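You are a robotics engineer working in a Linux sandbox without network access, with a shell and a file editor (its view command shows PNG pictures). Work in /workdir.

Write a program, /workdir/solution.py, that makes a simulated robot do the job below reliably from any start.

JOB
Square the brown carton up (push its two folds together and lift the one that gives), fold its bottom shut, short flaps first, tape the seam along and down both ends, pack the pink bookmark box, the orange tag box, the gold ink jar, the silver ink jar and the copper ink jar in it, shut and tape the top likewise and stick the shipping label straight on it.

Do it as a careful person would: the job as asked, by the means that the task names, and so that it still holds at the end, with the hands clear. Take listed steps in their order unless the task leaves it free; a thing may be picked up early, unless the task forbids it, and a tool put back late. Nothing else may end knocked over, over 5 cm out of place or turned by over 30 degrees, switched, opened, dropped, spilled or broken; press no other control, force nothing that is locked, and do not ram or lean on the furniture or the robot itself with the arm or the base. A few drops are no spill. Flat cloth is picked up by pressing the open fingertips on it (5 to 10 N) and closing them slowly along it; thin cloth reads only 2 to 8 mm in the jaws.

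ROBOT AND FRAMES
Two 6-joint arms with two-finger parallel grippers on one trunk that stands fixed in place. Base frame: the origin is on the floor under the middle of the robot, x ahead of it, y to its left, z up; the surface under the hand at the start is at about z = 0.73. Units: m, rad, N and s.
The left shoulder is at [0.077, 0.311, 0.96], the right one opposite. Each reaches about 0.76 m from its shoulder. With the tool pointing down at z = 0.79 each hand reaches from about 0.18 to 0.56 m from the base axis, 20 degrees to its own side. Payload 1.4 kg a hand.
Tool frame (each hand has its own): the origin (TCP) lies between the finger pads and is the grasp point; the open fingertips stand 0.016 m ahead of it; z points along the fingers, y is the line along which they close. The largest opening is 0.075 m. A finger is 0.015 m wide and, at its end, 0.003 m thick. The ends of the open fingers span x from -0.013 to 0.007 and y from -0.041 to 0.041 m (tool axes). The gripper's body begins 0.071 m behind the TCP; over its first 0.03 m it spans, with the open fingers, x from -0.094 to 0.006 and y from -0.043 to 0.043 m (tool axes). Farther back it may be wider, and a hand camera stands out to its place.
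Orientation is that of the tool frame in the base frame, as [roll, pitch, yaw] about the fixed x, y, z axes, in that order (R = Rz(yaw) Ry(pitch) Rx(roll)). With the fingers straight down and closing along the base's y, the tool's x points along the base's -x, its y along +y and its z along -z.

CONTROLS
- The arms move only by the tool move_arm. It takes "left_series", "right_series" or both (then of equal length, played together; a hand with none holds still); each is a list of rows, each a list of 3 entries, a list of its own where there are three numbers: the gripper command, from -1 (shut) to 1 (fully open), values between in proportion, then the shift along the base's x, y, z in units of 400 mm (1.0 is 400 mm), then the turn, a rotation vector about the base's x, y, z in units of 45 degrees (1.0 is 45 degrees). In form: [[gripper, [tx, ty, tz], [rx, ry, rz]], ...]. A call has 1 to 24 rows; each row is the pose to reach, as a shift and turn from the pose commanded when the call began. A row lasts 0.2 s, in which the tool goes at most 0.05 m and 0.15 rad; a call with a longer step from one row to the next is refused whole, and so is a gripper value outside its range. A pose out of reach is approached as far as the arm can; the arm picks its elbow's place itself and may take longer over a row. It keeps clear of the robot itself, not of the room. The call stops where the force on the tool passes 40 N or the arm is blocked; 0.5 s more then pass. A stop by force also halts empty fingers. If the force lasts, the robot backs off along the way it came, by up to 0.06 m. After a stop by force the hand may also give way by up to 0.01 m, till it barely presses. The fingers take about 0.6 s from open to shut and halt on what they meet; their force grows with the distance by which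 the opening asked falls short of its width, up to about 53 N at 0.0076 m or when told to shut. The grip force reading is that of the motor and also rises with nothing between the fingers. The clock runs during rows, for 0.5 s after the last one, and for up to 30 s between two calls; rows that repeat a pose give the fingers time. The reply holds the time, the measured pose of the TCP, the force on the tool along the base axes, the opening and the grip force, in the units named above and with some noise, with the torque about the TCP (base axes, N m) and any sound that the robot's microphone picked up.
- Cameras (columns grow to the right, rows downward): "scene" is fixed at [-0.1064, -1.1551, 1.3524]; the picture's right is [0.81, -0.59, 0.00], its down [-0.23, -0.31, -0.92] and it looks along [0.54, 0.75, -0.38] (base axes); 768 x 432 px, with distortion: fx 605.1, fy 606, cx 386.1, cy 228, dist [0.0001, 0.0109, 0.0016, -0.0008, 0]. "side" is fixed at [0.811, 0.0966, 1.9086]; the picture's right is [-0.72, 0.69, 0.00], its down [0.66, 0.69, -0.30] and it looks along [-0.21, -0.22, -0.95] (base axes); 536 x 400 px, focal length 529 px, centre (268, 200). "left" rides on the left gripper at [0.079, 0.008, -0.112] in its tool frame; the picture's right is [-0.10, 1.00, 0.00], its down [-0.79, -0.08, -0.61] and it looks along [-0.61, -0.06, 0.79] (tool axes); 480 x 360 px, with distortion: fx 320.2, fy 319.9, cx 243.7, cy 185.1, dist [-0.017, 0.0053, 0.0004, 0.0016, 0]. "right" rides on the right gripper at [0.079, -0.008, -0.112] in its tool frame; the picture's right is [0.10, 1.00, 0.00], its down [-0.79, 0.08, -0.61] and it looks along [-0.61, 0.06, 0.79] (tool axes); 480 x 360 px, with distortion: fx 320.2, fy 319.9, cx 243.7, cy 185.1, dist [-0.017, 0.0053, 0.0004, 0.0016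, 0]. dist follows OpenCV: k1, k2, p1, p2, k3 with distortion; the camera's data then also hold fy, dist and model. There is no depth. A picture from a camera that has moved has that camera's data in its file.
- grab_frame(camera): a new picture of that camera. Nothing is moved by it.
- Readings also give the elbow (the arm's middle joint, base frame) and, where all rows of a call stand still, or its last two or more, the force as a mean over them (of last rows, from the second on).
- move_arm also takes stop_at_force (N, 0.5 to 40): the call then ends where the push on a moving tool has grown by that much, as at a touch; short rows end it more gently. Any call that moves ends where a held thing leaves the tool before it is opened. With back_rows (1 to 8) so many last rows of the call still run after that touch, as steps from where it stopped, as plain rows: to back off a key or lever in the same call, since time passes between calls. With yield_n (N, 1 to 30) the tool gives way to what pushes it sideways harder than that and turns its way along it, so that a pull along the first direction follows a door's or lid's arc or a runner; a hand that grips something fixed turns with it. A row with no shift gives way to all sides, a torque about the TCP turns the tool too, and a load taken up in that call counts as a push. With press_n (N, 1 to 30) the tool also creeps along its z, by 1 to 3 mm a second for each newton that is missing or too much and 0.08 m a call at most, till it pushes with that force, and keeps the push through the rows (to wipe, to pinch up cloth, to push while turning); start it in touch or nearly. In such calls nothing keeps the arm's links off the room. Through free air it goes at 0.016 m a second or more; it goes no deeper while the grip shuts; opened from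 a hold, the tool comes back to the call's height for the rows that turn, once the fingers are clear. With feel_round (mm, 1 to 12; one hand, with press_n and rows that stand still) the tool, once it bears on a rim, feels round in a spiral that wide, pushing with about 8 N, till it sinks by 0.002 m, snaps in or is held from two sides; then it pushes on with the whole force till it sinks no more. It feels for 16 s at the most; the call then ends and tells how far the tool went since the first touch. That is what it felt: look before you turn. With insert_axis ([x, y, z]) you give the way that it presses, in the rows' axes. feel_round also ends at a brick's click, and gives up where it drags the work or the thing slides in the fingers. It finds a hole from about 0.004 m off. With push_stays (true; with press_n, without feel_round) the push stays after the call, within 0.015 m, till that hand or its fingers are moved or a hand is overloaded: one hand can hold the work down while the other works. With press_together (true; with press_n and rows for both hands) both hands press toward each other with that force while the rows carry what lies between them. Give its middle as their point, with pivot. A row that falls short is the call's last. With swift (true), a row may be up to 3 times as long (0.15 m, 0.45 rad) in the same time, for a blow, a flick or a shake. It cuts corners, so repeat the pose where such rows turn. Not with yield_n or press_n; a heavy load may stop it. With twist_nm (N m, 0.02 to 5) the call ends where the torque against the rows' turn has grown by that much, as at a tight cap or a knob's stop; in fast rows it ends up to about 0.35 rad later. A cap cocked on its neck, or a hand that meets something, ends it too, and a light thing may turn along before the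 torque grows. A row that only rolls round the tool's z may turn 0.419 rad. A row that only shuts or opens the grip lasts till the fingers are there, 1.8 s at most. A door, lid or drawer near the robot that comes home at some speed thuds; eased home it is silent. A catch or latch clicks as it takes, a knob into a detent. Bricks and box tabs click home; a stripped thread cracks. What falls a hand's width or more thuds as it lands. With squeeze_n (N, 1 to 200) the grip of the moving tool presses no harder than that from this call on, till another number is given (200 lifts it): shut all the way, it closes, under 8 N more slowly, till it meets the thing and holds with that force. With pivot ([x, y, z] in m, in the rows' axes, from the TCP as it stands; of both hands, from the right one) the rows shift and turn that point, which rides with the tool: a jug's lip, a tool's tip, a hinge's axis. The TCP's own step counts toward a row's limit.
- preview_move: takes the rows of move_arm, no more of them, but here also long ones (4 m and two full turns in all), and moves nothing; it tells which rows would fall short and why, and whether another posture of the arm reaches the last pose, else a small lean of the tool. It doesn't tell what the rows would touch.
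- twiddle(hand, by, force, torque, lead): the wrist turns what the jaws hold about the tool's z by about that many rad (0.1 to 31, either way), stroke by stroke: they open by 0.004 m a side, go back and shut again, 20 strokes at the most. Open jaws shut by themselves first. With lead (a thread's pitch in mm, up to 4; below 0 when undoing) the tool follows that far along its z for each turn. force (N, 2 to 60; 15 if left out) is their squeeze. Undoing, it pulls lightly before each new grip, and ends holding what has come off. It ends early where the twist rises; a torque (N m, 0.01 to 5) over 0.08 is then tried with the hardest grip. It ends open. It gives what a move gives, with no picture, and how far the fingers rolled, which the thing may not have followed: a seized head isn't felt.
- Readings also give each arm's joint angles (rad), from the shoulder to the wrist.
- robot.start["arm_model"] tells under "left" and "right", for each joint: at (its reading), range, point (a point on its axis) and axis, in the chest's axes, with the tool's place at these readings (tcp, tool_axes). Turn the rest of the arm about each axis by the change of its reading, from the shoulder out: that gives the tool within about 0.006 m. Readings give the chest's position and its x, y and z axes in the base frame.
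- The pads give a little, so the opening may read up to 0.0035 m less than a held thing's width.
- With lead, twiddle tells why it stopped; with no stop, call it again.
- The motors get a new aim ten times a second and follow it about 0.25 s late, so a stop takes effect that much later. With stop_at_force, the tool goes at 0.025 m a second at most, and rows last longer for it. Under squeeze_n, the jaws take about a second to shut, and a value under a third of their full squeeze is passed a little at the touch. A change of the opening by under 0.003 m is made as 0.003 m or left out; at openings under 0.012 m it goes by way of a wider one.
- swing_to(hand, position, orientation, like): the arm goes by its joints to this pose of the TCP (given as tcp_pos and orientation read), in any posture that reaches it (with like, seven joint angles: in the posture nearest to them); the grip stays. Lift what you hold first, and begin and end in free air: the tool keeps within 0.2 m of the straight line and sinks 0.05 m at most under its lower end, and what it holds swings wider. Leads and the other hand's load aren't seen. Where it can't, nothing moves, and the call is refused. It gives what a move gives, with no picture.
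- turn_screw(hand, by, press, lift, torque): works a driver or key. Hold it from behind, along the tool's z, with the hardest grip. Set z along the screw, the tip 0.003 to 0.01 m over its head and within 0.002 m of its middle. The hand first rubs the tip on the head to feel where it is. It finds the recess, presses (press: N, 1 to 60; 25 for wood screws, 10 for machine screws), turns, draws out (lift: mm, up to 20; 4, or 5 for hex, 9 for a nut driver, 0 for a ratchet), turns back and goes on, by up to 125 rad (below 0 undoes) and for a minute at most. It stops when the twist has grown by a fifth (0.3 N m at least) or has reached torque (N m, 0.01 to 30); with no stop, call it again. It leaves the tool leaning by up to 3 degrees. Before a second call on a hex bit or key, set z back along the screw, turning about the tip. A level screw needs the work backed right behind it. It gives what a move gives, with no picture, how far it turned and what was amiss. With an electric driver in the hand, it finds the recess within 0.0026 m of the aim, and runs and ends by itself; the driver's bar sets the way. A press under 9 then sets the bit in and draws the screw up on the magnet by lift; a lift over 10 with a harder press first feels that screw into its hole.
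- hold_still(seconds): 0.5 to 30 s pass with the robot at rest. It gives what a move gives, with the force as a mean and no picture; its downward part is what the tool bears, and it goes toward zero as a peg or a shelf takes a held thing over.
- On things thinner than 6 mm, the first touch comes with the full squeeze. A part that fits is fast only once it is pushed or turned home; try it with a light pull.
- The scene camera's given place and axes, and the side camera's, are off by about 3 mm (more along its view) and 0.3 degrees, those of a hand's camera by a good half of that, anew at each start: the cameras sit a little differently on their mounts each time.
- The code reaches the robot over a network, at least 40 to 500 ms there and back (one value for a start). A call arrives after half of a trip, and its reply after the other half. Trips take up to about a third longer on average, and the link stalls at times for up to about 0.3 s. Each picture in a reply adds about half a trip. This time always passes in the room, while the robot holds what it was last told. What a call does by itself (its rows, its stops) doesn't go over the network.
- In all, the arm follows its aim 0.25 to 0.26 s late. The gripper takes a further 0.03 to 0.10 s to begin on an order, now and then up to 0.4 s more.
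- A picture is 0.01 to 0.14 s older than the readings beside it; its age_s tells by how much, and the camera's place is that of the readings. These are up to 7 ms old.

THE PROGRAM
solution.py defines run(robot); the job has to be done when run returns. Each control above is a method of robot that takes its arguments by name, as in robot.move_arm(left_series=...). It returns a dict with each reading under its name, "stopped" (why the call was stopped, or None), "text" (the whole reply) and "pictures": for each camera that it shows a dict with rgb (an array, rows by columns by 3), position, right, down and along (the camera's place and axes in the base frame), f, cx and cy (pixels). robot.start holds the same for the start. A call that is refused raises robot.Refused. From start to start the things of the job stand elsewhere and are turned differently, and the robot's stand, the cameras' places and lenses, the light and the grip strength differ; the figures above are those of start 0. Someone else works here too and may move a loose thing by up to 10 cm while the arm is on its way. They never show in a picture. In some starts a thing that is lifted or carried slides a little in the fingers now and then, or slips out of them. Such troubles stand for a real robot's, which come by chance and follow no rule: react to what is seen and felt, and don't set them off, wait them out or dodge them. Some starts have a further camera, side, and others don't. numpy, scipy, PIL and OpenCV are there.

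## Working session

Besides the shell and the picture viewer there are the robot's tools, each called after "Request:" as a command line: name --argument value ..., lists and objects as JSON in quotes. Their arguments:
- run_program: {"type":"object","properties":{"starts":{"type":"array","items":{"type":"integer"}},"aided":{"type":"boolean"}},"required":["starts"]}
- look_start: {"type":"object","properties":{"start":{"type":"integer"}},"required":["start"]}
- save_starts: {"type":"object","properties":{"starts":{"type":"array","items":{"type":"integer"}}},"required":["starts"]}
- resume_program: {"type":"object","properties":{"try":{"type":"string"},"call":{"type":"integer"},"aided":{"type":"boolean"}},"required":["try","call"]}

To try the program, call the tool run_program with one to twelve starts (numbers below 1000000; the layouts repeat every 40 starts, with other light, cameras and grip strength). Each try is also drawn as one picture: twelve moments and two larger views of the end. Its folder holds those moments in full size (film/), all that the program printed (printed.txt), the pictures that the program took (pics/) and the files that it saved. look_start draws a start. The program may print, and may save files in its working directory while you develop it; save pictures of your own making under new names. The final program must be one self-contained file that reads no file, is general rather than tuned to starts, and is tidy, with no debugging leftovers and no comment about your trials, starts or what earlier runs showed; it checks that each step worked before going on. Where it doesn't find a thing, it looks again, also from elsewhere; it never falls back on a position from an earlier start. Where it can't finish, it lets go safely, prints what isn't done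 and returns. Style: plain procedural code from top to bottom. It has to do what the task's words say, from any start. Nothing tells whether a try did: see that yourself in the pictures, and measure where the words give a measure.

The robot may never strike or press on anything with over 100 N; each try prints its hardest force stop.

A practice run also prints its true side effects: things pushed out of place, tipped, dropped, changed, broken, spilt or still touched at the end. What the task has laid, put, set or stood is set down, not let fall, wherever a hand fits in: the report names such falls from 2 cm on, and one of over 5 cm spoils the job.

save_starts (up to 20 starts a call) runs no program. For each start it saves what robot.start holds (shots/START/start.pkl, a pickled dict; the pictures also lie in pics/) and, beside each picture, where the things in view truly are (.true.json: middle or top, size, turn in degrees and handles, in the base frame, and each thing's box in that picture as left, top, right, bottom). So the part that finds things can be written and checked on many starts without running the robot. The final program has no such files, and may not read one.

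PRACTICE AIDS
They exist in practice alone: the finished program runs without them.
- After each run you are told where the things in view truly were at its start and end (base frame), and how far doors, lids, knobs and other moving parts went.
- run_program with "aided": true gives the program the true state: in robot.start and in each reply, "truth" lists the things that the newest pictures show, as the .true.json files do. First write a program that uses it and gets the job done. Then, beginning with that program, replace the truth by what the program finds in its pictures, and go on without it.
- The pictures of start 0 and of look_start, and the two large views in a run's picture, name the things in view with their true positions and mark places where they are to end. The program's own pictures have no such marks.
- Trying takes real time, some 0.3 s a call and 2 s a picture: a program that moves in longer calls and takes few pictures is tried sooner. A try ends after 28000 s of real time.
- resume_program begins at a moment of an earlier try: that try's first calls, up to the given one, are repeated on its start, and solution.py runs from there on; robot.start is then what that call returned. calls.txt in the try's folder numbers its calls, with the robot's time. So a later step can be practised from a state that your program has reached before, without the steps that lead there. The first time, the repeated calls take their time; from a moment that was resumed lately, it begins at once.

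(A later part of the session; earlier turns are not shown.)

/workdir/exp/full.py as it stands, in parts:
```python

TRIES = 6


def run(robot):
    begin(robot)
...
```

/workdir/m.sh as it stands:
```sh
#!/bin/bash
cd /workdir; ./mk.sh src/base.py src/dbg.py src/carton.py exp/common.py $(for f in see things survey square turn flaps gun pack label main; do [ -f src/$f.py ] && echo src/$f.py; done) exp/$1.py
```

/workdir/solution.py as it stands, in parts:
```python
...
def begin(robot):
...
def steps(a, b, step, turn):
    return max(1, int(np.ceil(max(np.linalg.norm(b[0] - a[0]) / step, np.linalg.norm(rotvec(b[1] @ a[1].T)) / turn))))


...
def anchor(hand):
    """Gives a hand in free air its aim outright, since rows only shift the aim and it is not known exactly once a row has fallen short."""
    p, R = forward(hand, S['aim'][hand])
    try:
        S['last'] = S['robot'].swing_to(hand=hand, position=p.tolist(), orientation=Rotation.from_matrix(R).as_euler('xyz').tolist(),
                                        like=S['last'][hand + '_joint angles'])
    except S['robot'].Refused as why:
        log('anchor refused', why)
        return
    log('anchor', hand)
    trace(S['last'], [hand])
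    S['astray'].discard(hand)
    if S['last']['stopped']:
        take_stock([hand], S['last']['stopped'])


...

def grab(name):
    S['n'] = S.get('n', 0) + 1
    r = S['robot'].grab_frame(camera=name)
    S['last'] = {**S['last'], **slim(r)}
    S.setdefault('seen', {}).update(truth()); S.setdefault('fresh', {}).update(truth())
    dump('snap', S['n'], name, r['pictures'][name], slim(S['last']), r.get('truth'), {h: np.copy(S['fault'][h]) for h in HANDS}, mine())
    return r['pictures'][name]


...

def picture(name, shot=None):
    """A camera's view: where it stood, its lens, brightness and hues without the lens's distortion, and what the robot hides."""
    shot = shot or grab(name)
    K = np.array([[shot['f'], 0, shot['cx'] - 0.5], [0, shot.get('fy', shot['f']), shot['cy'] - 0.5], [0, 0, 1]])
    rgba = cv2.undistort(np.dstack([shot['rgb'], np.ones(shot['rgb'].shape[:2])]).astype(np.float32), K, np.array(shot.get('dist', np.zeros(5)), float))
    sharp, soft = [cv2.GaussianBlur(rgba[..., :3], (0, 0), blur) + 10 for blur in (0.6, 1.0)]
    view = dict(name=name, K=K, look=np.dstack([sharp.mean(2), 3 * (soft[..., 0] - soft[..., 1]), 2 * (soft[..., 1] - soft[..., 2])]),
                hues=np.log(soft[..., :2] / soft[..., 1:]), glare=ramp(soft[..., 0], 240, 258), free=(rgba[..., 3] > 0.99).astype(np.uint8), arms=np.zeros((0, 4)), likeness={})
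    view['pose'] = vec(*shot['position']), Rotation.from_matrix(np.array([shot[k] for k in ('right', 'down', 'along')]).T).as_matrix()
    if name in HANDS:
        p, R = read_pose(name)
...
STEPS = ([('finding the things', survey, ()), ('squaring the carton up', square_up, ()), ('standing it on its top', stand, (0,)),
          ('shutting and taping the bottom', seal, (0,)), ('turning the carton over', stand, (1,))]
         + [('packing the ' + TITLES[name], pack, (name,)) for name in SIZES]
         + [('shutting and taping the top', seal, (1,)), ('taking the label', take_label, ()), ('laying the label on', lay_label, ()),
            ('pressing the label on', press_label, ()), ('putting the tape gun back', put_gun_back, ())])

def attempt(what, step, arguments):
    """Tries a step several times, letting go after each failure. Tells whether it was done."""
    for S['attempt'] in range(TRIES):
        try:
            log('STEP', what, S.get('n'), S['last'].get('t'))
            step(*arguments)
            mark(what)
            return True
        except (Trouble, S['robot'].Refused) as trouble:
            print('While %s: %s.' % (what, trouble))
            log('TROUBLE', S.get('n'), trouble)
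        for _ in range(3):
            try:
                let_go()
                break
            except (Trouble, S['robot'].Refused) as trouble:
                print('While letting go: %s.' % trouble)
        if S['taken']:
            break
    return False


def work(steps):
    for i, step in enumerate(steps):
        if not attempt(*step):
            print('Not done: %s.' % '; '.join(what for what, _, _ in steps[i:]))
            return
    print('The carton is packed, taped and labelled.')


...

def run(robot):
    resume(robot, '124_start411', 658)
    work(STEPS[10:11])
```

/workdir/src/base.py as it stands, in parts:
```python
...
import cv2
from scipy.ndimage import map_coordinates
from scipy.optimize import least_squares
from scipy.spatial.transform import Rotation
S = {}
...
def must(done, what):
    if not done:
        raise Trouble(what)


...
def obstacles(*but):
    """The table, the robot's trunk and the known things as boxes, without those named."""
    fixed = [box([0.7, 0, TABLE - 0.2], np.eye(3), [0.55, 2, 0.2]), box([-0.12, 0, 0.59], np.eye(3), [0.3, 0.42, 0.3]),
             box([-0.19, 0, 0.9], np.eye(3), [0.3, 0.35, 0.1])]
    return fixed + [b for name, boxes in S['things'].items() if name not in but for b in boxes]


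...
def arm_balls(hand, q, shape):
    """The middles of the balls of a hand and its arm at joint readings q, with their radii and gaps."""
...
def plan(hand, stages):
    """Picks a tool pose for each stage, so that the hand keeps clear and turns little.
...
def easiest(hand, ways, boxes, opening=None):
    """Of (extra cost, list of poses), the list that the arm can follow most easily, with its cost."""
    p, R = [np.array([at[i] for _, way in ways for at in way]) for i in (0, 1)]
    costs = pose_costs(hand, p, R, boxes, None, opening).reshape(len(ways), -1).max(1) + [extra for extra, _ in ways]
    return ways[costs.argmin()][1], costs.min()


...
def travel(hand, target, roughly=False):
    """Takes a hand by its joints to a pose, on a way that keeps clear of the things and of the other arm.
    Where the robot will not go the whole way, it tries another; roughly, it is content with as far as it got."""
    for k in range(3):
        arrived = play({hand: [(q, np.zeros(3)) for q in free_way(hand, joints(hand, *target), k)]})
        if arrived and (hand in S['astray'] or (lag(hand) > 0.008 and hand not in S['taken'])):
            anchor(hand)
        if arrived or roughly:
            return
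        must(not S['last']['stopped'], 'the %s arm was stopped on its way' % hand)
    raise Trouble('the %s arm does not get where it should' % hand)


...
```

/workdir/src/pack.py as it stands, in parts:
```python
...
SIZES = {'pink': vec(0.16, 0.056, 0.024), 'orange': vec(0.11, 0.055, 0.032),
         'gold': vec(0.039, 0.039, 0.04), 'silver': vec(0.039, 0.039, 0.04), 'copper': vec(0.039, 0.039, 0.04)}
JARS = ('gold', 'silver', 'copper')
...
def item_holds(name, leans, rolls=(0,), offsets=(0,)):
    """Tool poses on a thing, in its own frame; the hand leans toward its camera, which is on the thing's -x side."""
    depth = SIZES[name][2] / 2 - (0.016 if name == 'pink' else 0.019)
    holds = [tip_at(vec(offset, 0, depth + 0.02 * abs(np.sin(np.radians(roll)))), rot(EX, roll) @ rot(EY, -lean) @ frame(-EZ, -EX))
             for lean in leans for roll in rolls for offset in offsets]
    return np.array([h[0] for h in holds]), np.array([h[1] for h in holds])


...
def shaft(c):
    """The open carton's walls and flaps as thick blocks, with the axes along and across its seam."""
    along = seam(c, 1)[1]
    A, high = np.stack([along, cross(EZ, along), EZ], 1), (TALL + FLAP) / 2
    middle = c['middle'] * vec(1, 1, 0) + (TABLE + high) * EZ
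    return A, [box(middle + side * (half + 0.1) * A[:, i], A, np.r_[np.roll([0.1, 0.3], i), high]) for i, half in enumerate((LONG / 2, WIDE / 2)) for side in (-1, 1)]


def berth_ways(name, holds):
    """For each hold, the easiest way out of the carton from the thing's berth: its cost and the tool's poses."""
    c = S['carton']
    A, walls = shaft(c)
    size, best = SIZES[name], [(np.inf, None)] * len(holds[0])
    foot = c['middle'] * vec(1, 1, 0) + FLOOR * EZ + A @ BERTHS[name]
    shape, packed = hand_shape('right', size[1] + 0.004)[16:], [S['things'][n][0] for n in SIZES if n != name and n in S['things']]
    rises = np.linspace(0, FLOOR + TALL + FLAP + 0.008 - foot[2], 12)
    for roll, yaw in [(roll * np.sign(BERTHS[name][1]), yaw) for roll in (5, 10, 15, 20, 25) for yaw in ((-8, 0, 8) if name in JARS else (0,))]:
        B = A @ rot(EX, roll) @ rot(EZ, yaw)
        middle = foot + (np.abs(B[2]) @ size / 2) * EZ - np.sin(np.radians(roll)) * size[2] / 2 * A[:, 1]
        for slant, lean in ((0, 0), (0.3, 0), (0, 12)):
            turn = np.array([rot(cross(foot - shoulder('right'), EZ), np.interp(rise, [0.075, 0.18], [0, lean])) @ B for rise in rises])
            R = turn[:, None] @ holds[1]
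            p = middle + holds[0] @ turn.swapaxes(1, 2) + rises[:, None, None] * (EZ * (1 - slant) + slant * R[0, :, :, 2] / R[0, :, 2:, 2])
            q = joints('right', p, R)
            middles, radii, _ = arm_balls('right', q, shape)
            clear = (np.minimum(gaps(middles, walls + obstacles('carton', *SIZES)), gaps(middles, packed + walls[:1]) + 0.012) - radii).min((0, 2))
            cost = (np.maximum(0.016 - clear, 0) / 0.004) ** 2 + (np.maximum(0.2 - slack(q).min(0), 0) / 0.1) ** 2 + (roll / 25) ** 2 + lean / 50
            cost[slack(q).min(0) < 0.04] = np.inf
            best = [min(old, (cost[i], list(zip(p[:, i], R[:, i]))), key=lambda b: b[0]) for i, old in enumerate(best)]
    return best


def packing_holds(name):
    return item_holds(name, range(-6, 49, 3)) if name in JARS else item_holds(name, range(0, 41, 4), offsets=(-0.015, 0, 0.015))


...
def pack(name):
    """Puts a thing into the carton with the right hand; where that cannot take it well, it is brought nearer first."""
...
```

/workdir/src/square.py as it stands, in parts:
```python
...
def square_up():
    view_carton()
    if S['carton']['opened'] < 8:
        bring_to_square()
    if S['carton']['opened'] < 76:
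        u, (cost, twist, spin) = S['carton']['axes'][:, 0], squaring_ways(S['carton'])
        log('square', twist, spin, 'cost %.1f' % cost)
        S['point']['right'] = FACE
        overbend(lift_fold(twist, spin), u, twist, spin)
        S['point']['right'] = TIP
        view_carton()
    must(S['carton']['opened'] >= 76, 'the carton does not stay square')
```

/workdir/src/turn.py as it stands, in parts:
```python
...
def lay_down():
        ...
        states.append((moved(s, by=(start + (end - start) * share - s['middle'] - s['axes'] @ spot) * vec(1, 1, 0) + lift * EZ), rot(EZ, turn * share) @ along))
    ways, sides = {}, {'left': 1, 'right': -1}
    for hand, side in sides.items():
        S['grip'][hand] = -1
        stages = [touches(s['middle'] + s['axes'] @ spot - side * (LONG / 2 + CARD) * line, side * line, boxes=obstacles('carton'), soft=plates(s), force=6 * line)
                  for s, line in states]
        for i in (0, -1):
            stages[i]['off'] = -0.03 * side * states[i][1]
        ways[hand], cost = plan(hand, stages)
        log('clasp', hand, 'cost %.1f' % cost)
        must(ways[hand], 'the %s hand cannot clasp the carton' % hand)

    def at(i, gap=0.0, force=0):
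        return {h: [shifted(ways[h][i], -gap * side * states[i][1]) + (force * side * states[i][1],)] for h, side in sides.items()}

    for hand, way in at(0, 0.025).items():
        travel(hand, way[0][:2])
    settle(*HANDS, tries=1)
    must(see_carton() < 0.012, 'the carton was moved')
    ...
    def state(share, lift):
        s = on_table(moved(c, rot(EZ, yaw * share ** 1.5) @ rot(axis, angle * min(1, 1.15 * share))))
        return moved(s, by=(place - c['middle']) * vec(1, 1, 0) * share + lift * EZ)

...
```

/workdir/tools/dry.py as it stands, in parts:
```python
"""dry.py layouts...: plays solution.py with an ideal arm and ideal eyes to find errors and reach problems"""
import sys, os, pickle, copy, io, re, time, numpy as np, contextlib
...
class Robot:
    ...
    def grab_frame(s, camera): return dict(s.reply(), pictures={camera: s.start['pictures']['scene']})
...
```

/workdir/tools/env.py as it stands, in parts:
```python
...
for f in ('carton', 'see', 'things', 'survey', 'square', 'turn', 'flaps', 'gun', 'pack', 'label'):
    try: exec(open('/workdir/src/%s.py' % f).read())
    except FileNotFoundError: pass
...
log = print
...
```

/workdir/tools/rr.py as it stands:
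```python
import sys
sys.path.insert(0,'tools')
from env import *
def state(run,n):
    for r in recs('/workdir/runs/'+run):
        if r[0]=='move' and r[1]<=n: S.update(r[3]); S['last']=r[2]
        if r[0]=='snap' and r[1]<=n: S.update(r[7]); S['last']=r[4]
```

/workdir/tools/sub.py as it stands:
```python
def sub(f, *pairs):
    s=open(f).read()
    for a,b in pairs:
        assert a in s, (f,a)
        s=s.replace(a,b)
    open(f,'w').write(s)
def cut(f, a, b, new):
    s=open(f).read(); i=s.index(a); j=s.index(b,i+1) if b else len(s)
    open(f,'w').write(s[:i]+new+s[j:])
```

```bash
cd /workdir && python3 - <<'E'
exec(open('tools/sub.py').read())
sub('src/pack.py',
("depth = SIZES[name][2] / 2 - (0.016 if name == 'pink' else 0.019)","depth = SIZES[name][2] / 2 - (0.019 if name in JARS else 0.016)"),
("for roll in (5, 10, 15, 20, 25) for yaw","for roll in (5, 8, 11, 15, 20, 25) for yaw"),
("""            middles, radii, _ = arm_balls('right', q, shape)
""","""            middles, radii, _ = arm_balls('right', q, shape)
            # The wrist would merely come down on a flap's edge, while the fingers would push the carton aside.
            radii[len(shape):] -= 0.007
"""))
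sub('src/base.py',
("""    Where the robot will not go the whole way, it tries another; roughly, it is content with as far as it got.\"\"\"""","""    Where the robot will not go the whole way, it tries another; roughly, it is content with as far as it got.
    An arm that merely sags under its load may be taken for blocked.\"\"\""""),
("must(not S['last']['stopped'], 'the %s arm was stopped on its way' % hand)","must('blocked' in (S['last']['stopped'] or 'blocked'), 'the %s arm was stopped on its way' % hand)"))
E
cat src/carton.py src/survey.py src/label.py; cat m.sh; python3 -c "import pyflakes"
```

```text
# ---------------------------------------------------------------- the carton's model

LONG, WIDE, TALL, CARD, FLAP = 0.22, 0.15, 0.101, 0.0035, 0.0763


def carton(middle, axes, opened, flaps):
    """Axes: along the long walls, across them, bottom to top. Flaps: four at the bottom, four at the top, in degrees inward."""
    return {'middle': np.asarray(middle, float), 'axes': axes, 'opened': float(opened), 'flaps': np.asarray(flaps, float)}


def folds(c):
    """The middles of the four folds; wall k runs from fold k to the next, and walls 0 and 2 are the long ones."""
    u, v, _ = c['axes'].T
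    half = WIDE / 2 * (np.sin(np.radians(c['opened'])) * v - np.cos(np.radians(c['opened'])) * u)
    return c['middle'] + np.array([-LONG / 2 * u - half, LONG / 2 * u - half, LONG / 2 * u + half, -LONG / 2 * u + half])


def hinge(c, k):
    """Middle of the hinge of flap k, with the directions along it, out of the wall and out of the carton's end."""
    a, b = folds(c)[[k % 4, (k + 1) % 4]]
    along, end = unit(b - a), c['axes'][:, 2] * (1 if k > 3 else -1)
    out = cross(along, c['axes'][:, 2])
    return (a + b) / 2 + out * CARD / 2 + end * (0.047 if k % 2 else 0.051), along, out, end


def flap_frame(c, k, angle=None):
    """The hinge of flap k, the direction from it to the flap's edge and the flap's outer normal."""
    at, _, out, end = hinge(c, k)
    a = np.radians(c['flaps'][k] if angle is None else angle)
    return at, np.cos(a) * end - np.sin(a) * out, np.cos(a) * out + np.sin(a) * end


def plates(c):
    """The four walls and the eight flaps as boxes."""
    walls, flaps = [], []
    for k in range(8):
        at, along, out, end = hinge(c, k)
        _, reach, normal = flap_frame(c, k)
        half = (WIDE if k % 2 else LONG) / 2
        flaps.append(box(at + reach * FLAP / 2, np.stack([along, reach, normal], 1), [half - 0.003, FLAP / 2, CARD / 2]))
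        if k < 4:
            walls.append(box(at - end * ((at - c['middle']) @ end), np.stack([along, end, out], 1), [half, TALL / 2, CARD / 2]))
    return walls + flaps


def moved(c, turn=np.eye(3), about=None, by=0):
    about = c['middle'] if about is None else about
    return dict(c, middle=about + turn @ (c['middle'] - about) + by, axes=turn @ c['axes'])


def reopened(c, opened):
    """The lying carton opened to another angle, the wall on the table staying where it is."""
    s = dict(c, opened=float(opened))
    return moved(s, by=folds(c)[0] - folds(s)[0])


def corners(boxes):
    signs = np.array([[x, y, z] for x in (-1, 1) for y in (-1, 1) for z in (-1, 1)])
    return np.vstack([middle + (signs * half) @ axes.T for middle, axes, half in boxes])


def on_table(c):
    return moved(c, by=(TABLE - corners(plates(c))[:, 2].min()) * EZ)


def bench():
    """The carton's working place, on the table and clear of the tray, and the turn of its long walls that suits both arms there."""
    place = vec(max(np.clip(S['edge'] + 0.16, 0.43, 0.445), S['edge'] + 0.065), min(-0.2, corners(S['things']['tray'])[:, 1].min() - 0.155), 0)
    return place, bearing(place - shoulder('right')) - 62


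def note_carton(c):
    S['carton'], S['things']['carton'] = c, plates(c)


# ---------------------------------------------------------------- calibration

FAULT_SPREAD = vec(0.02, 0.035, 0.035, 0.07, 0.07, 0.1, 0.018, 0.014, 0.004, 0.012, 0.012)


def vantage_points(hand, parts, count):
    """Joint angles, as different as can be, from which a hand's camera sees the flat carton."""
    at, axes = camera_mount(hand)
    sight, outline = unit(axes @ vec(0, -0.17, 1)), np.vstack(vertices(parts))
    R = np.concatenate([tool_axes()] * 3)
    p = outline.mean(0) - np.repeat([0.3, 0.36, 0.43], len(tool_axes()))[:, None] * (R @ sight) - R @ at
    local = ((outline - p[:, None]) @ R - at) @ axes
    shown = ((np.abs(local[..., 0]) < 0.72 * local[..., 2]) & (np.abs(local[..., 1] + 0.12 * local[..., 2]) < 0.42 * local[..., 2])).mean(1)
    good = (pose_costs(hand, p, R, obstacles(), S['want'][OTHER[hand]], 0) < 1.0) & (p[:, 2] > TABLE + 0.15) & ((R @ sight)[:, 2] < -0.55) & (shown > 0.75)
    q = joints(hand, p[good], R[good])
    if len(q) < count:
        raise Trouble('the %s camera cannot be brought over the carton' % hand)
    chosen = [q[((R @ sight)[good, 2] - shown[good]).argmin()]]
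    while len(chosen) < count:
        chosen.append(q[np.min([np.linalg.norm((q - c) * vec(2, 1.5, 1.5, 1.2, 1.2, 0.6), axis=1) for c in chosen], 0).argmax()])
    for i in range(1, count):
        chosen[i:] = sorted(chosen[i:], key=lambda c: np.abs(c - chosen[i - 1]).max())
    return chosen


def sight_carton(view, x, wide):
    """Corrects a view's pose by the flat carton; the pose may be off by wide degrees. Gives the share of the outline found, the pose and what is known of it."""
    p, R = view['pose']
    grid = np.linspace(-wide, wide, 15)
    spins = np.array([from_rotvec(R @ np.radians([a, b, c])) for a in grid for b in grid for c in grid[1::2]])
    scores = cover(view, flat_parts(x, 'warm'), lambda points: p + (points - p) @ spins, 0.012)
    view = dict(view, pose=(p, spins[np.argmax(scores)] @ R))
    balance(view, flat_parts(x))
    if view['name'] not in S['cast']:
        return 0, view['pose'], None
    parts, slop = flat_parts(x), (0.02, 0.06) if view['name'] in HANDS else (0.008, 0.005)
    _, found, change, information = refine(lambda _: parts, vec(), vec(), [view], [], [slop], (0.02, 0.012, 0.007, 0.004, 0.003, 0.002), 0.005)
    return found, nudged(view['pose'], change), information[:6, :6]


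def fit_fault(hand, views):
    """The arm's faults that explain best where its camera was found to be."""
    def misses(fault):
        poses = [within(true_pose(hand, view['q'], fault), view['mount']) for view in views]
        return np.concatenate([view['weight'] @ np.r_[p - view['pose'][0], rotvec(R @ view['pose'][1].T)] for view, (p, R) in zip(views, poses)] + [fault / FAULT_SPREAD])

    S['fault'][hand] = least_squares(misses, S['fault'][hand], x_scale=FAULT_SPREAD, loss='soft_l1', f_scale=2).x


def calibrate(hand, x):
    """Looks at the flat carton from several postures and learns how the arm's readings differ from where its hand is.
    Gives the carton's place and turn, with its two ends told apart."""
    views, S['grip'][hand], S['fault'][hand] = [], -1, np.zeros(11)
    for q in vantage_points(hand, flat_parts(x), 8):
        travel(hand, true_pose(hand, q), roughly=True)
        view = picture(hand)
        ways = [x] if views else [x, x + vec(0, 0, 180)]
        (found, view['pose'], information), way = max(((sight_carton(view, way, 11 if len(views) < 3 else 5), way) for way in ways), key=lambda r: r[0][0])
        log('sight', hand, round(found, 2), way)
        if found > 0.6:
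            x = way
            view['weight'] = np.linalg.inv(np.linalg.cholesky(4 * np.linalg.inv(information) + np.diag(np.repeat([0.001, 0.003], 3) ** 2)))
            views.append(view)
            fit_fault(hand, views)
    log('   fault', np.round(S['fault'][hand] * np.r_[[57.3] * 6, [1000] * 3, 57.3, 57.3], 1))
    if len(views) < 5:
        raise Trouble('the %s camera does not see the flat carton well' % hand)
    return x


def find_flat(views):
    """The flat carton's place and turn, and the share of its outline that the views show."""
    step, yaws, _ = SEARCH['flat']
    x = search(lambda x: flat_parts(x, 'warm'), views, [], vec(0.48, -0.2), (0.25, 0.35), step, yaws)[0]
    for view in views:
        balance(view, flat_parts(x))
    return max((refine(flat_parts, x + vec(0, 0, a), vec(0.02, 0.02, 5), views, [], slops(views), (0.015, 0.008, 0.004, 0.003))[:2] for a in (0, 180)), key=lambda fit: fit[1])


def fit_flat(views):
    """The carton as it would lie flat about where it was, and the share of its outline that the views show there."""
    c = S['carton']
    x, best = vec(*c['middle'][:2], bearing(c['axes'][:, 0])), (c, 0)
    for start in [x] + search(lambda x: flat_parts(x, 'warm'), views, [], x, (0.15, 0.15), 0.012, x[2] + np.arange(-48, 49, 8)):
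        x, found = refine(flat_parts, start, vec(0.02, 0.02, 5), views, known('carton'), slops(views), (0.015, 0.008, 0.004, 0.003))[:2]
        log('  flat', x, round(found, 2), error('flat', x))
        best = max(best, (flat_carton(x), found), key=lambda fit: fit[1])
        if found > 0.72:
            break
    return best


def table_edge(views):
    """Where the table's front edge runs: the line across the base's x, before the tray, at which the views' brightness steps most."""
    xs, ys = corners(S['things']['tray'])[:, 0].min() + np.arange(-0.09, -0.012, 0.002), np.arange(-0.65, 0.35, 0.02)
    points, scores = np.stack(np.broadcast_arrays(xs[:, None], ys, TABLE), -1), 0
    for view in views:
        before, behind = [sample(view['look'], pixels(view, points + side * EX)[0]) for side in (-0.004, 0.004)]
        shown = in_sight(view, points.reshape(-1, 3), known()).reshape(points.shape[:2])
        step = cv2.blur((behind - before) / (behind + before + 1)[..., :1] * shown[..., None], (7, 1))
        scores += np.minimum(np.linalg.norm(step, axis=-1), 0.2).sum(1)
    log('edge', xs[scores.argmax()], xs[-1], (scores / scores.max() * 9).astype(int)[::3])
    return xs[scores.argmax()]


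def fence():
    """Keeps the arms off the back of the table and off what lies left of the tray, where other people's things stand."""
    side = corners(S['things']['tray'])[:, 1].max()
    S['things']['beyond'] = [box([S['edge'] + 0.72, 0, TABLE], np.eye(3), [0.25, 1, 0.3]), box([0.7, side + 0.34, TABLE], np.eye(3), [0.5, 0.3, 0.11])]


def survey():
    """Calibrates the arms and cameras on the flat carton and finds the things of the job."""
    S['things'], S['nudge'], S['cast'] = {'beyond': [box([0.7, 0, TABLE], np.eye(3), [0.5, 1, 0.11])]}, {}, {}
    for hand in HANDS:
        park(hand)
    fixed = [picture(name) for name in S['fixed']]
    x, found = find_flat(fixed)
    if found < SEARCH['flat'][2]:
        x, found = find_flat([look_down(vec(0.45, -0.2, 0))])
    log('flat', x, found, error('flat', x))
    if found < SEARCH['flat'][2]:
        raise Trouble('the flat carton is not to be found')
    S['things']['beyond'].append(box([x[0] + 0.55, 0, 0.9], np.eye(3), [0.25, 1, 0.2]))
    views = []
    for hand, spots in (('right', [(0.05, -0.33)]), ('left', [(-0.04, 0.34), (0.14, 0.3)])):
        x = calibrate(hand, x)
        views += [look_down(vec(x[0] + ahead, x[1] + aside, 0), hand=hand) for ahead, aside in spots]
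    for view in fixed:
        _, (p, R), _ = sight_carton(view, x, 1)
        S['nudge'][view['name']] = np.r_[p - view['pose'][0], rotvec(R @ view['pose'][1].T)]
    views += [picture(name) for name in S['fixed']]
    note_carton(flat_carton(x))
    c, found = fit_flat(views[3:])
    must(found > 0.66 and np.linalg.norm((c['middle'] - x)[:2]) < 0.008, 'the flat carton was moved')
    note_carton(c)
    for name in ('gun', 'label', 'tray') + tuple(SIZES)[:3] + ('copper', 'silver'):
        seek(name, views)
    S['edge'], S['home'] = table_edge(views), S['at']['gun']
    fence()


# ---------------------------------------------------------------- the label

LABEL, BITE = vec(0.1, 0.076, 0), 0.015


def label_hold(place, axes, hold, tilt, by=(0, 0, 0)):
    """The tool's pose on the near end of a label that lies at a place."""
    return tip_at(place + axes @ (vec(BITE - LABEL[0] / 2, 0, 0) + by), axes @ rot(EY, tilt) @ hold)


def label_berth():
    middle, along = seam(S['carton'], 1)
    across = cross(EZ, along)
    return middle + 0.028 * across, np.stack([along, across, EZ], 1)


def label_in(view, place, axes):
    """The share of the label's rim that a view shows near a place, and its place and axes. It holds more blue than anything round it."""
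    best = -1, None
    blue = cv2.morphologyEx(np.log(np.maximum(view['look'] @ vec(1, -1 / 9, -1 / 3), 1)), cv2.MORPH_CLOSE, np.ones((7, 7)))
    grid, rims = np.moveaxis(np.mgrid[-130:131, -130:131, 0:1][..., 0], 0, 2) * 0.001, np.zeros((2, 101, 77))
    rims[0, 0], rims[0, -1], rims[1, :, 0], rims[1, :, -1] = 1, -1, 1, -1
    for turn in np.arange(-30, 31):
        A = axes @ rot(EZ, turn)
        uv = pixels(view, place + grid @ A.T)[0]
        rises = np.tanh(np.array(np.gradient(sample(blue, uv))) / 0.03) * sample(view['free'], uv)
        share = sum(cv2.filter2D(rise, -1, rim, borderType=cv2.BORDER_CONSTANT) for rise, rim in zip(rises, rims)) / np.abs(rims).sum()
        best = max(best, (share.max(), (place + A @ grid.reshape(-1, 3)[share.argmax()], A)), key=lambda fit: fit[0])
    return best


def label_held():
    """The label is too thin for the fingers' opening to tell, but they squeeze it harder than they do each other."""
    return width('left') < 0.002 and S['last']['left_finger_force'] > S['empty'] + 5


def label_leaving(berth, hold, twist):
    """The poses by which the fingers come off the laid label, twisting as they go."""
    return [label_hold(*berth, rot(EZ, share * twist) @ hold, 25, by) for share, by in ((0.6, (-0.05, 0, 0.01)), (1, (-0.07, 0, 0.04)))]


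def take_label():
    """The left hand draws the label off its feeder, with a hold in which it can also lay it on the carton."""
    park('right')
    seek('label', [look_down(S['at']['label'], hand='left')])
    fed, berth = placed(S['at']['label'], TABLE + 0.075), label_berth()
    holds = [rot(EZ, yaw) @ frame(EX, side * EY) for yaw in range(-50, 51, 10) for side in (-1, 1)]
    ways = [(abs(hold[1, 2]), [label_hold(*fed, hold, 12, by) + (hold,) for by in ((-0.05, 0, 0), (-0.004, 0, 0), (-0.06, 0, 0.015), (-0.11, 0, 0.07))]
             + [label_hold(*berth, hold, tilt, by) + (hold,) for tilt, by in ((12, (0, 0, 0.06)), (25, (0, 0, 0.008)), (25, (-0.03, 0, 0.01)))]) for hold in holds]
    wider = [box(middle, axes, half + vec(0, -0.012, 0.012)) for middle, axes, half in plates(S['carton'])[:4]]
    way, cost = easiest('left', ways, obstacles('label') + S['things']['label'][:1] + wider, 0.01)
    hold = S['bite'] = way[0][2]
    log('label', 'cost %.1f' % cost, hold[:, 2], hold[:, 0])
    open_to('left', 0.02)
    travel('left', way[0][:2])
    grip('left', 0, rows=4, squeeze_n=200)
    S['empty'] = S['last']['left_finger_force']
    open_to('left', 0.042)
    for by in (-0.03, 0, 0), (0, 0, 0):
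        go('left', label_hold(*fed, hold, 12, by), step=0.01)
        settle('left')
    grip('left', 0, rows=4)
    must(label_held(), 'the fingers missed the label')
    go('left', *[label_hold(*fed, hold, 12, by) for by in ((-0.02, 0, 0.004), (-0.06, 0, 0.015))], step=0.006)
    go('left', label_hold(*fed, hold, 12, (-0.11, 0, 0.07)), step=0.012)
    must(label_held(), 'the label slipped from the fingers')


def lay_label():
    """The left hand lays the label on the carton, and lets go of it once the right one holds it down."""
    if S['laid']:
        return
    must(label_held(), 'the label is not in the fingers')
    S['held']['left'] = np.array([[x, 0, z, 0.02] for x in (-0.02, 0.02) for z in (0.04, 0.085)])
    view_carton(hand='right')
    berth, hold = label_berth(), S['bite']
    travel('left', label_hold(*berth, hold, 12, (0, 0, 0.08)))
    settle('left')
    hanging = berth[0] + 0.06 * EZ, berth[1] @ rot(EY, 18)
    open_to('right', 0.075)
    aim_camera('right', hanging[0], -EZ, 0.3)
    share, (_, axes) = label_in(picture('right'), *hanging)
    askew = bearing(axes[:, 0] @ hanging[1])
    log('  hanging', 'share %.2f askew %.0f' % (share, askew))
    if share > 0.55:
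        hold = rot(EZ, -askew) @ hold
    mark('over')
    for tilt, by in ((12, (0.004, 0, 0.045)), (12, (0.003, 0, 0.025)), (18, (0.001, 0, 0.012)), (25, (0, 0, 0.004))):
        go('left', label_hold(*berth, hold, tilt, by), step=0.006)
    let_off('left')
    settle('left', tries=1)
    bear('right', [berth[0] + 0.02 * berth[1][:, 0]], 6, [S['want']['left']])
    S['laid'] = True
    open_to('left', 0.012)
    go('left', label_hold(*berth, hold, 25, (0, 0, 0.009)), rest=3)
    off, away = max((label_leaving(berth, hold, twist) for twist in (0, 8, -8, 16, -16, 28, -28)), key=lambda way: min(0.1, *[room('left', *at) for at in way]))
    go('left', off, step=0.005)
    go('left', away)
    park('left')
    lift_off('right')


def find_label():
    """The place and axes of the label on the carton."""
    open_to('right', 0.075)
    for distance, toward in (0.3, -EZ), (0.36, heading(60) - 2 * EZ):
        aim_camera('right', label_berth()[0], toward, distance)
        share, found = label_in(picture('right'), *label_berth())
        log('  label', 'share %.2f' % share, error('label', vec(*found[0][:2], bearing(found[1][:, 0]))))
        if share > 0.5:
            return found
    raise Trouble('the label is not on the carton')


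def press_label():
    """Presses the label on all over with the right fingertips, from its middle outward."""
    place, axes = find_label()
    spots = [place + axes @ (0.38 * LABEL * vec(a, b, 0)) for a, b in ((0, 0), (-1, 0), (-1, 1), (0, 1), (1, 1), (1, 0), (1, -1), (0, -1), (-1, -1))]
    spots = [at for at in spots if gaps(at - 0.003 * EZ, plates(S['carton'])) < 0.003]
    S['grip']['right'] = -1
    cost = np.max([pose_costs('right', *touching(at + rise * EZ, tool_axes(), -EZ), obstacles('carton'), None, 0, plates(S['carton']))
                   for at in spots for rise in (0, 0.02)], 0) + 3 * (1 + tool_axes()[:, 2, 2]) ** 2
    R = tool_axes()[cost.argmin()]
    log('rub', 'cost %.1f' % cost.min())
    travel('right', touching(place + 0.03 * EZ, R, -EZ))
    for at in spots:
        above = touching(at + 0.018 * EZ, R, -EZ)
        go('right', above, shifted(above, -0.015 * EZ), touching(at, R, -EZ) + (-6 * EZ,), step=0.012, rest=2)
        go('right', above + (0 * EZ,), step=0.012, rest=0)
    lift_off('right')
    view_carton(hand='right')
    askew = wrap(bearing(find_label()[1][:, 0]) - bearing(S['carton']['axes'][:, 0]), 180)
    if abs(askew) > 10:
        print('Not done: the label is stuck on %.0f degrees askew.' % abs(askew))
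#!/bin/bash
cd /workdir; ./mk.sh src/base.py src/dbg.py src/carton.py exp/common.py $(for f in see things survey square turn flaps gun pack label main; do [ -f src/$f.py ] && echo src/$f.py; done) exp/$1.py
Traceback (most recent call last):
  File "<string>", line 1, in <module>
    import pyflakes
ModuleNotFoundError: No module named 'pyflakes'
```

```bash
cd /workdir && cat > tools/clean.py <<'E'
import re, ast, sys, builtins
parts = ''.join(open('src/%s.py' % f).read() for f in 'base carton see things survey square turn flaps gun pack label main'.split())
lines = [l for l in parts.split('\n') if not re.match(r"\s*(log\(|mark\(|trace\(|c = judge\(|t = truth\(\))", l)]
s = '\n'.join(lines)
def rep(a, b):
    global s
    assert s.count(a) == 1, (a, s.count(a))
    s = s.replace(a, b)
rep("except S['robot'].Refused as why:", "except S['robot'].Refused:")
rep("def picture(name, shot=None):", '''def grab(name):
    S['last'] = {**S['last'], **S['robot'].grab_frame(camera=name)}
    return S['last']['pictures'][name]


def picture(name):''')
rep("shot = shot or grab(name)", "shot = grab(name)")
rep("\n\ndef attempt(what", "TRIES = 6\n\n\ndef attempt(what")
rep('''def work(steps):
    for i, step in enumerate(steps):''', '''def run(robot):
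    begin(robot)
    for i, step in enumerate(STEPS):''')
rep("in steps[i:]", "in STEPS[i:]")
s = open('src/head.txt').read() + s
open('solution.py', 'w').write(s.rstrip('\n') + '\n')
tree = ast.parse(s)
top = {n.name for n in tree.body if isinstance(n, (ast.FunctionDef, ast.ClassDef))} | {t.id for n in tree.body if isinstance(n, ast.Assign) for x in n.targets for t in ast.walk(x) if isinstance(t, ast.Name)}
imported = {(a.asname or a.name) for n in tree.body if isinstance(n, (ast.Import, ast.ImportFrom)) for a in n.names}
loads = {n.id for n in ast.walk(tree) if isinstance(n, ast.Name) and isinstance(n.ctx, ast.Load)}
print('unused top:', sorted((top | imported) - loads - {'run'}))
for f in tree.body:
    if isinstance(f, ast.FunctionDef):
        st = {n.id for n in ast.walk(f) if isinstance(n, ast.Name) and isinstance(n.ctx, ast.Store)} | {a.arg for n in ast.walk(f) if isinstance(n, ast.arguments) for a in n.args + n.kwonlyargs + [x for x in (n.vararg, n.kwarg) if x]} | {n.name for n in ast.walk(f) if isinstance(n, (ast.FunctionDef, ast.ExceptHandler)) and n is not f and n.name}
        ld = {n.id for n in ast.walk(f) if isinstance(n, ast.Name) and isinstance(n.ctx, ast.Load)}
        if st - ld - {'_'}: print(f.name, 'unused', st - ld - {'_'})
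        if ld - st - top - imported - set(dir(builtins)): print(f.name, 'UNDEFINED', ld - st - top - imported - set(dir(builtins)))
print(len(s.split('\n')), 'lines; longest', sorted(map(len, s.split('\n')))[-5:])
E
cat > src/head.txt <<'E'
"""Squares a flat carton up, shuts and tapes its bottom, packs it, shuts and tapes its top and labels it.

The soft arms are calibrated on the flat carton and led by their friction and load. Things are found by fitting
their outlines to the pictures. Each step checks its result, and is tried anew from a fresh look where it failed.
Places are in metres in the base frame, angles in degrees except those of the joints; a pose is (place, axes).
"""
E
python3 tools/clean.py; grep -n "picture(.*,.*)" solution.py | grep -v "for \|def " | head
```

```text
unused top: ['map_coordinates']
square_up unused {'cost'}
lay_down unused {'cost'}
take_label unused {'cost'}
2543 lines; longest [187, 188, 193, 194, 229]
1115:    old, views, at, opening = S['at'][name], [picture(hand)], goal(hand), S['grip'][hand]
2421:    share, (_, axes) = label_in(picture('right'), *hanging)
2445:        share, found = label_in(picture('right'), *label_berth())
```

```bash
cd /workdir && python3 - <<'E'
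exec(open('tools/sub.py').read())
sub('src/base.py',("from scipy.ndimage import map_coordinates\n",""))
sub('src/square.py',("u, (cost, twist, spin) =","u, (_, twist, spin) ="),("log('square', twist, spin, 'cost %.1f' % cost)","log('square', twist, spin)"))
sub('src/turn.py',("ways[hand], cost = plan(hand, stages)\n        log('clasp', hand, 'cost %.1f' % cost)\n","ways[hand] = plan(hand, stages)[0]\n"))
sub('src/label.py',("way, cost = easiest('left', ways, obstacles('label') + S['things']['label'][:1] + wider, 0.01)","way = easiest('left', ways, obstacles('label') + S['things']['label'][:1] + wider, 0.01)[0]"),("log('label', 'cost %.1f' % cost, ","log('label', "))
E
python3 tools/clean.py; ./m.sh full; grep -n map_coord src/*.py exp/common.py; sed -i 's/^name=/name=/' /tmp/a.py; cat > /tmp/b.py <<'E'
exec(open('tools/rr.py').read())
import glob
for run in ('124_start394','124_start412','124_start393','124_start404','124_start407'):
    n=[int(l.split()[-2]) for l in open('runs/%s/log.txt'%run) if l.startswith('STEP packing the orange')][0]
    state(run,n+4)
    w=berth_ways('orange',packing_holds('orange')); i=np.argmin([x[0] for x in w]); A=shaft(S['carton'])[0]
    print(run,round(w[i][0],1),i//3*4,i%3,(w[i][1][0][1][:,1]@A).round(2))
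E
python3 /tmp/b.py; OMP_NUM_THREADS=1 LIM=12 timeout 100 python3 tools/dry.py 2 | tail -5
```

```text
unused top: []
2542 lines; longest [187, 188, 193, 194, 229]
124_start394 7.6 16 0 [ 0.    0.99 -0.14]
124_start412 3.0 28 2 [-0.    0.98 -0.19]
124_start393 3.4 28 2 [-0.    0.98 -0.19]
124_start404 3.0 28 2 [-0.    0.98 -0.19]
124_start407 2.4 20 1 [ 0.    0.98 -0.19]
 2 608c 1279s 30s  |   
```

Request:
run_program --starts '[414,417,418,421,423,426,429,430,415,416,419,422]' --aided true

```text
start 414: the program ran to its end; ended at 1252 s after 632 calls; force stops 0; side effects: none; picture: runs/127_start414/film.png
truly, at the start (base frame, m): brown carton middle [0.469, -0.074, 0.732], turned -90.0 degrees; pink bookmark box middle [0.386, 0.194, 0.746], turned -88.0 degrees; brown carton inside top [0.424, -0.074, 0.808], turned -90.0 degrees; orange tag box middle [0.471, 0.197, 0.75], turned -88.0 degrees; gold ink jar middle [0.547, 0.264, 0.754], turned -88.0 degrees; silver ink jar middle [0.549, 0.2, 0.754], turned -88.0 degrees; copper ink jar middle [0.552, 0.136, 0.754], turned -88.0 degrees; shipping label middle [0.665, 0.121, 0.805], turned -66.0 degrees; brown carton left bottom flap middle [0.384, -0.039, 0.738], turned to 0.0 degrees (shut 90.0, open 0.0); brown carton front bottom flap middle [0.38, -0.074, 0.732], turned to 0.0 degrees (shut 90.0, open 0.0); brown carton left wall middle [0.469, -0.039, 0.738], turned to 2.0 degrees (shut 90.0, open 0.0); brown carton back bottom flap middle [0.381, -0.224, 0.741], turned to 0.0 degrees (shut 90.0, open 0.0); order tray middle [0.466, 0.197, 0.735], turned -88.0 degrees; brown carton right bottom flap middle [0.385, -0.259, 0.734], turned to -0.0 degrees (shut 90.0,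 open 0.0); brown carton back wall middle [0.47, -0.224, 0.741], turned to 178.0 degrees (shut 90.0, open 0.0); brown carton left top flap middle [0.554, -0.038, 0.738], turned to 0.0 degrees (shut 90.0, open 0.0)
truly, at the end (base frame, m): brown carton middle [0.484, -0.185, 0.854], turned 113.0 degrees; pink bookmark box middle [0.386, 0.194, 0.746], turned -88.0 degrees; brown carton inside top [0.414, -0.215, 0.9], turned 113.0 degrees; orange tag box middle [0.471, 0.197, 0.75], turned -88.0 degrees; gold ink jar middle [0.547, 0.264, 0.754], turned -88.0 degrees; silver ink jar middle [0.549, 0.2, 0.754], turned -88.0 degrees; copper ink jar middle [0.552, 0.136, 0.754], turned -88.0 degrees; shipping label middle [0.665, 0.121, 0.805], turned -66.0 degrees; brown carton left bottom flap middle [0.443, -0.28, 0.903], turned to 87.9 degrees (shut 90.0, open 0.0); brown carton left wall middle [0.456, -0.316, 0.855], turned to 87.8 degrees (shut 90.0, open 0.0); brown carton back bottom flap middle [0.37, -0.227, 0.929], turned to 53.2 degrees (shut 90.0, open 0.0); brown carton back wall middle [0.341, -0.24, 0.856], turned to 92.2 degrees (shut 90.0, open 0.0); brown carton front bottom flap middle [0.468, -0.192, 0.938], turned to 29.4 degrees (shut 90.0, open 0.0); brown carton left top flap middle [0.455, -0.317, 0.77], turned to -0.5 degrees (shut 90.0, open 0.0); red tape gun middle [0.42, -0.583, 0.759], turned 45.0 degrees; brown carton back top flap middle [0.34, -0.24, 0.768], turned to 0.5 degrees (shut 90.0, open 0.0)
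truly, parts that move: brown carton left bottom flap turns from 90 (shut) to 0 (open) degrees: 0 at the start, -2.4 to 110.6 on the way, 87.9 at the end; brown carton front bottom flap turns from 90 (shut) to 0 (open) degrees: 0 at the start, 0 to 64.2 on the way, 29.4 at the end; brown carton left wall turns from 90 (shut) to 0 (open) degrees: 2 at the start, 2 to 135 on the way, 87.8 at the end; brown carton back bottom flap turns from 90 (shut) to 0 (open) degrees: 0 at the start, -3.6 to 90.3 on the way, 53.2 at the end; brown carton right bottom flap turns from 90 (shut) to 0 (open) degrees: -0 at the start, -5.2 to 172 on the way, 93 at the end; brown carton back wall turns from 90 (shut) to 0 (open) degrees: 178 at the start, 45 to 178 on the way, 92.2 at the end; brown carton left top flap turns from 90 (shut) to 0 (open) degrees: 0 at the start, -4.2 to 2.4 on the way, -0.5 at the end; brown carton front top flap turns from 90 (shut) to 0 (open) degrees: 0 at the start, -21.8 to 7 on the way, -17.3 at the end
While shutting and taping the bottom: a flap is still up.
While shutting and taping the bottom: the left arm finds no free way.
While shutting and taping the bottom: the long flaps do not go down.
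While shutting and taping the bottom: a flap is still up.
While shutting and taping the bottom: a flap is still up.
While shutting and taping the bottom: a flap is still up.
Not done: shutting and taping the bottom; turning the carton over; packing the pink bookmark box; packing the orange tag box; packing the gold ink jar; packing the silver ink jar; packing the copper ink jar; shutting and taping the top; taking the label; laying the label on; pressing the label on; putting the tape gun back.

start 417: the program ran to its end; ended at 650 s after 354 calls; force stops 0; side effects: none; picture: runs/127_start417/film.png
truly, at the start (base frame, m): pink bookmark box middle [0.278, 0.007, 0.746], turned -90.0 degrees; brown carton inside top [0.307, -0.238, 0.808], turned -99.0 degrees; orange tag box middle [0.363, 0.006, 0.75], turned -90.0 degrees; gold ink jar middle [0.441, 0.07, 0.754], turned -90.0 degrees; silver ink jar middle [0.441, 0.006, 0.754], turned -90.0 degrees; copper ink jar middle [0.441, -0.058, 0.754], turned -90.0 degrees; shipping label middle [0.586, -0.064, 0.805], turned -92.0 degrees; brown carton left bottom flap middle [0.272, -0.197, 0.738], turned to 0.0 degrees (shut 90.0, open 0.0); brown carton front bottom flap middle [0.263, -0.231, 0.732], turned to 0.0 degrees (shut 90.0, open 0.0); brown carton left wall middle [0.356, -0.211, 0.738], turned to 2.0 degrees (shut 90.0, open 0.0); brown carton back bottom flap middle [0.239, -0.379, 0.741], turned to 0.0 degrees (shut 90.0, open 0.0); brown carton back wall middle [0.326, -0.394, 0.741], turned to 178.0 degrees (shut 90.0, open 0.0); brown carton left top flap middle [0.44, -0.225, 0.738], turned to 0.0 degrees (shut 90.0, open 0.0); brown carton front top flap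 middle [0.438, -0.26, 0.732], turned to 0.0 degrees (shut 90.0, open 0.0); brown carton right bottom flap middle [0.237, -0.415, 0.734], turned to -0.0 degrees (shut 90.0, open 0.0); brown carton right wall middle [0.321, -0.428, 0.734], turned to 2.0 degrees (shut 90.0, open 0.0)
truly, at the end (base frame, m): brown carton middle [0.398, -0.234, 0.732], turned -108.0 degrees; pink bookmark box middle [0.279, 0.007, 0.746], turned -90.0 degrees; brown carton inside top [0.355, -0.221, 0.808], turned -108.0 degrees; orange tag box middle [0.364, 0.007, 0.75], turned -90.0 degrees; gold ink jar middle [0.442, 0.071, 0.754], turned -90.0 degrees; silver ink jar middle [0.442, 0.007, 0.754], turned -90.0 degrees; copper ink jar middle [0.442, -0.052, 0.754], turned -93.0 degrees; shipping label middle [0.586, -0.064, 0.805], turned -92.0 degrees; brown carton back wall middle [0.352, -0.377, 0.741], turned to 178.0 degrees (shut 90.0, open 0.0); brown carton right wall middle [0.341, -0.411, 0.734], turned to 2.0 degrees (shut 90.0, open 0.0); brown carton back top flap middle [0.437, -0.404, 0.741], turned to 0.4 degrees (shut 90.0, open 0.0); brown carton right top flap middle [0.422, -0.437, 0.734], turned to 0.0 degrees (shut 90.0, open 0.0); brown carton back bottom flap middle [0.267, -0.35, 0.741], turned to 0.4 degrees (shut 90.0, open 0.0); brown carton right bottom flap middle [0.26, -0.385, 0.734], turned to 0.0 degrees (shut 90.0, open 0.0); red tape gun middle [0.423, -0.632, 0.759], turned 25.0 degrees; orange t-shirt middle [0.601, 0.253, 0.766], its own corners (two of the hem, then the upper outer ends) [[0.605, 0.174, 0.735], [0.597, 0.246, 0.735], [0.699, 0.302, 0.735], [0.524, 0.198, 0.735]], the middle of its top edge [0.624, 0.337, 0.739], 21% lying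 open
truly, parts that move: brown carton left bottom flap turns from 90 (shut) to 0 (open) degrees: 0 at the start, 0 to 0.2 on the way, 0.2 at the end; brown carton front bottom flap turns from 90 (shut) to 0 (open) degrees: 0 at the start, 0 to 0.2 on the way, 0.2 at the end; brown carton left wall turns from 90 (shut) to 0 (open) degrees: 2 at the start, 2 to 2.1 on the way, 2 at the end; brown carton back bottom flap turns from 90 (shut) to 0 (open) degrees: 0 at the start, 0 to 0.4 on the way, 0.4 at the end; brown carton back wall turns from 90 (shut) to 0 (open) degrees: 178 at the start, 177.9 to 178 on the way, 178 at the end; brown carton left top flap turns from 90 (shut) to 0 (open) degrees: 0 at the start, 0 to 0.1 on the way, 0.1 at the end; brown carton front top flap turns from 90 (shut) to 0 (open) degrees: 0 at the start, 0 to 0 on the way, 0 at the end; brown carton right bottom flap turns from 90 (shut) to 0 (open) degrees: -0 at the start, -0.1 to 0.1 on the way, 0 at the end
While squaring the carton up: the fold does not give.
While squaring the carton up: the fold does not give.
While squaring the carton up: the fold does not give.
While squaring the carton up: the fold does not give.
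While squaring the carton up: the fold does not give.
While squaring the carton up: the fold does not give.
Not done: squaring the carton up; standing it on its top; shutting and taping the bottom; turning the carton over; packing the pink bookmark box; packing the orange tag box; packing the gold ink jar; packing the silver ink jar; packing the copper ink jar; shutting and taping the top; taking the label; laying the label on; pressing the label on; putting the tape gun back.

start 418: the program ran to its end; ended at 1735 s after 940 calls; force stops 0; side effects: none; picture: runs/127_start418/film.png
truly, at the start (base frame, m): brown carton middle [0.403, -0.201, 0.732], turned -104.0 degrees; pink bookmark box middle [0.338, 0.05, 0.746], turned -92.0 degrees; brown carton inside top [0.36, -0.19, 0.808], turned -104.0 degrees; orange tag box middle [0.423, 0.047, 0.75], turned -92.0 degrees; gold ink jar middle [0.503, 0.109, 0.754], turned -92.0 degrees; silver ink jar middle [0.501, 0.045, 0.754], turned -92.0 degrees; copper ink jar middle [0.499, -0.019, 0.754], turned -92.0 degrees; shipping label middle [0.653, -0.008, 0.805], turned -93.0 degrees; brown carton left bottom flap middle [0.33, -0.146, 0.738], turned to 0.0 degrees (shut 90.0, open 0.0); brown carton front bottom flap middle [0.317, -0.179, 0.732], turned to 0.0 degrees (shut 90.0, open 0.0); brown carton left wall middle [0.412, -0.167, 0.738], turned to 2.0 degrees (shut 90.0, open 0.0); brown carton back bottom flap middle [0.28, -0.324, 0.741], turned to 0.0 degrees (shut 90.0, open 0.0); brown carton back wall middle [0.366, -0.346, 0.741], turned to 178.0 degrees (shut 90.0, open 0.0); brown carton left top flap middle [0.494, -0.188, 0.738], turned to 0.0 degrees (shut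 90.0, open 0.0); brown carton right bottom flap middle [0.275, -0.359, 0.734], turned to -0.0 degrees (shut 90.0, open 0.0); brown carton front top flap middle [0.489, -0.223, 0.732], turned to 0.0 degrees (shut 90.0, open 0.0)
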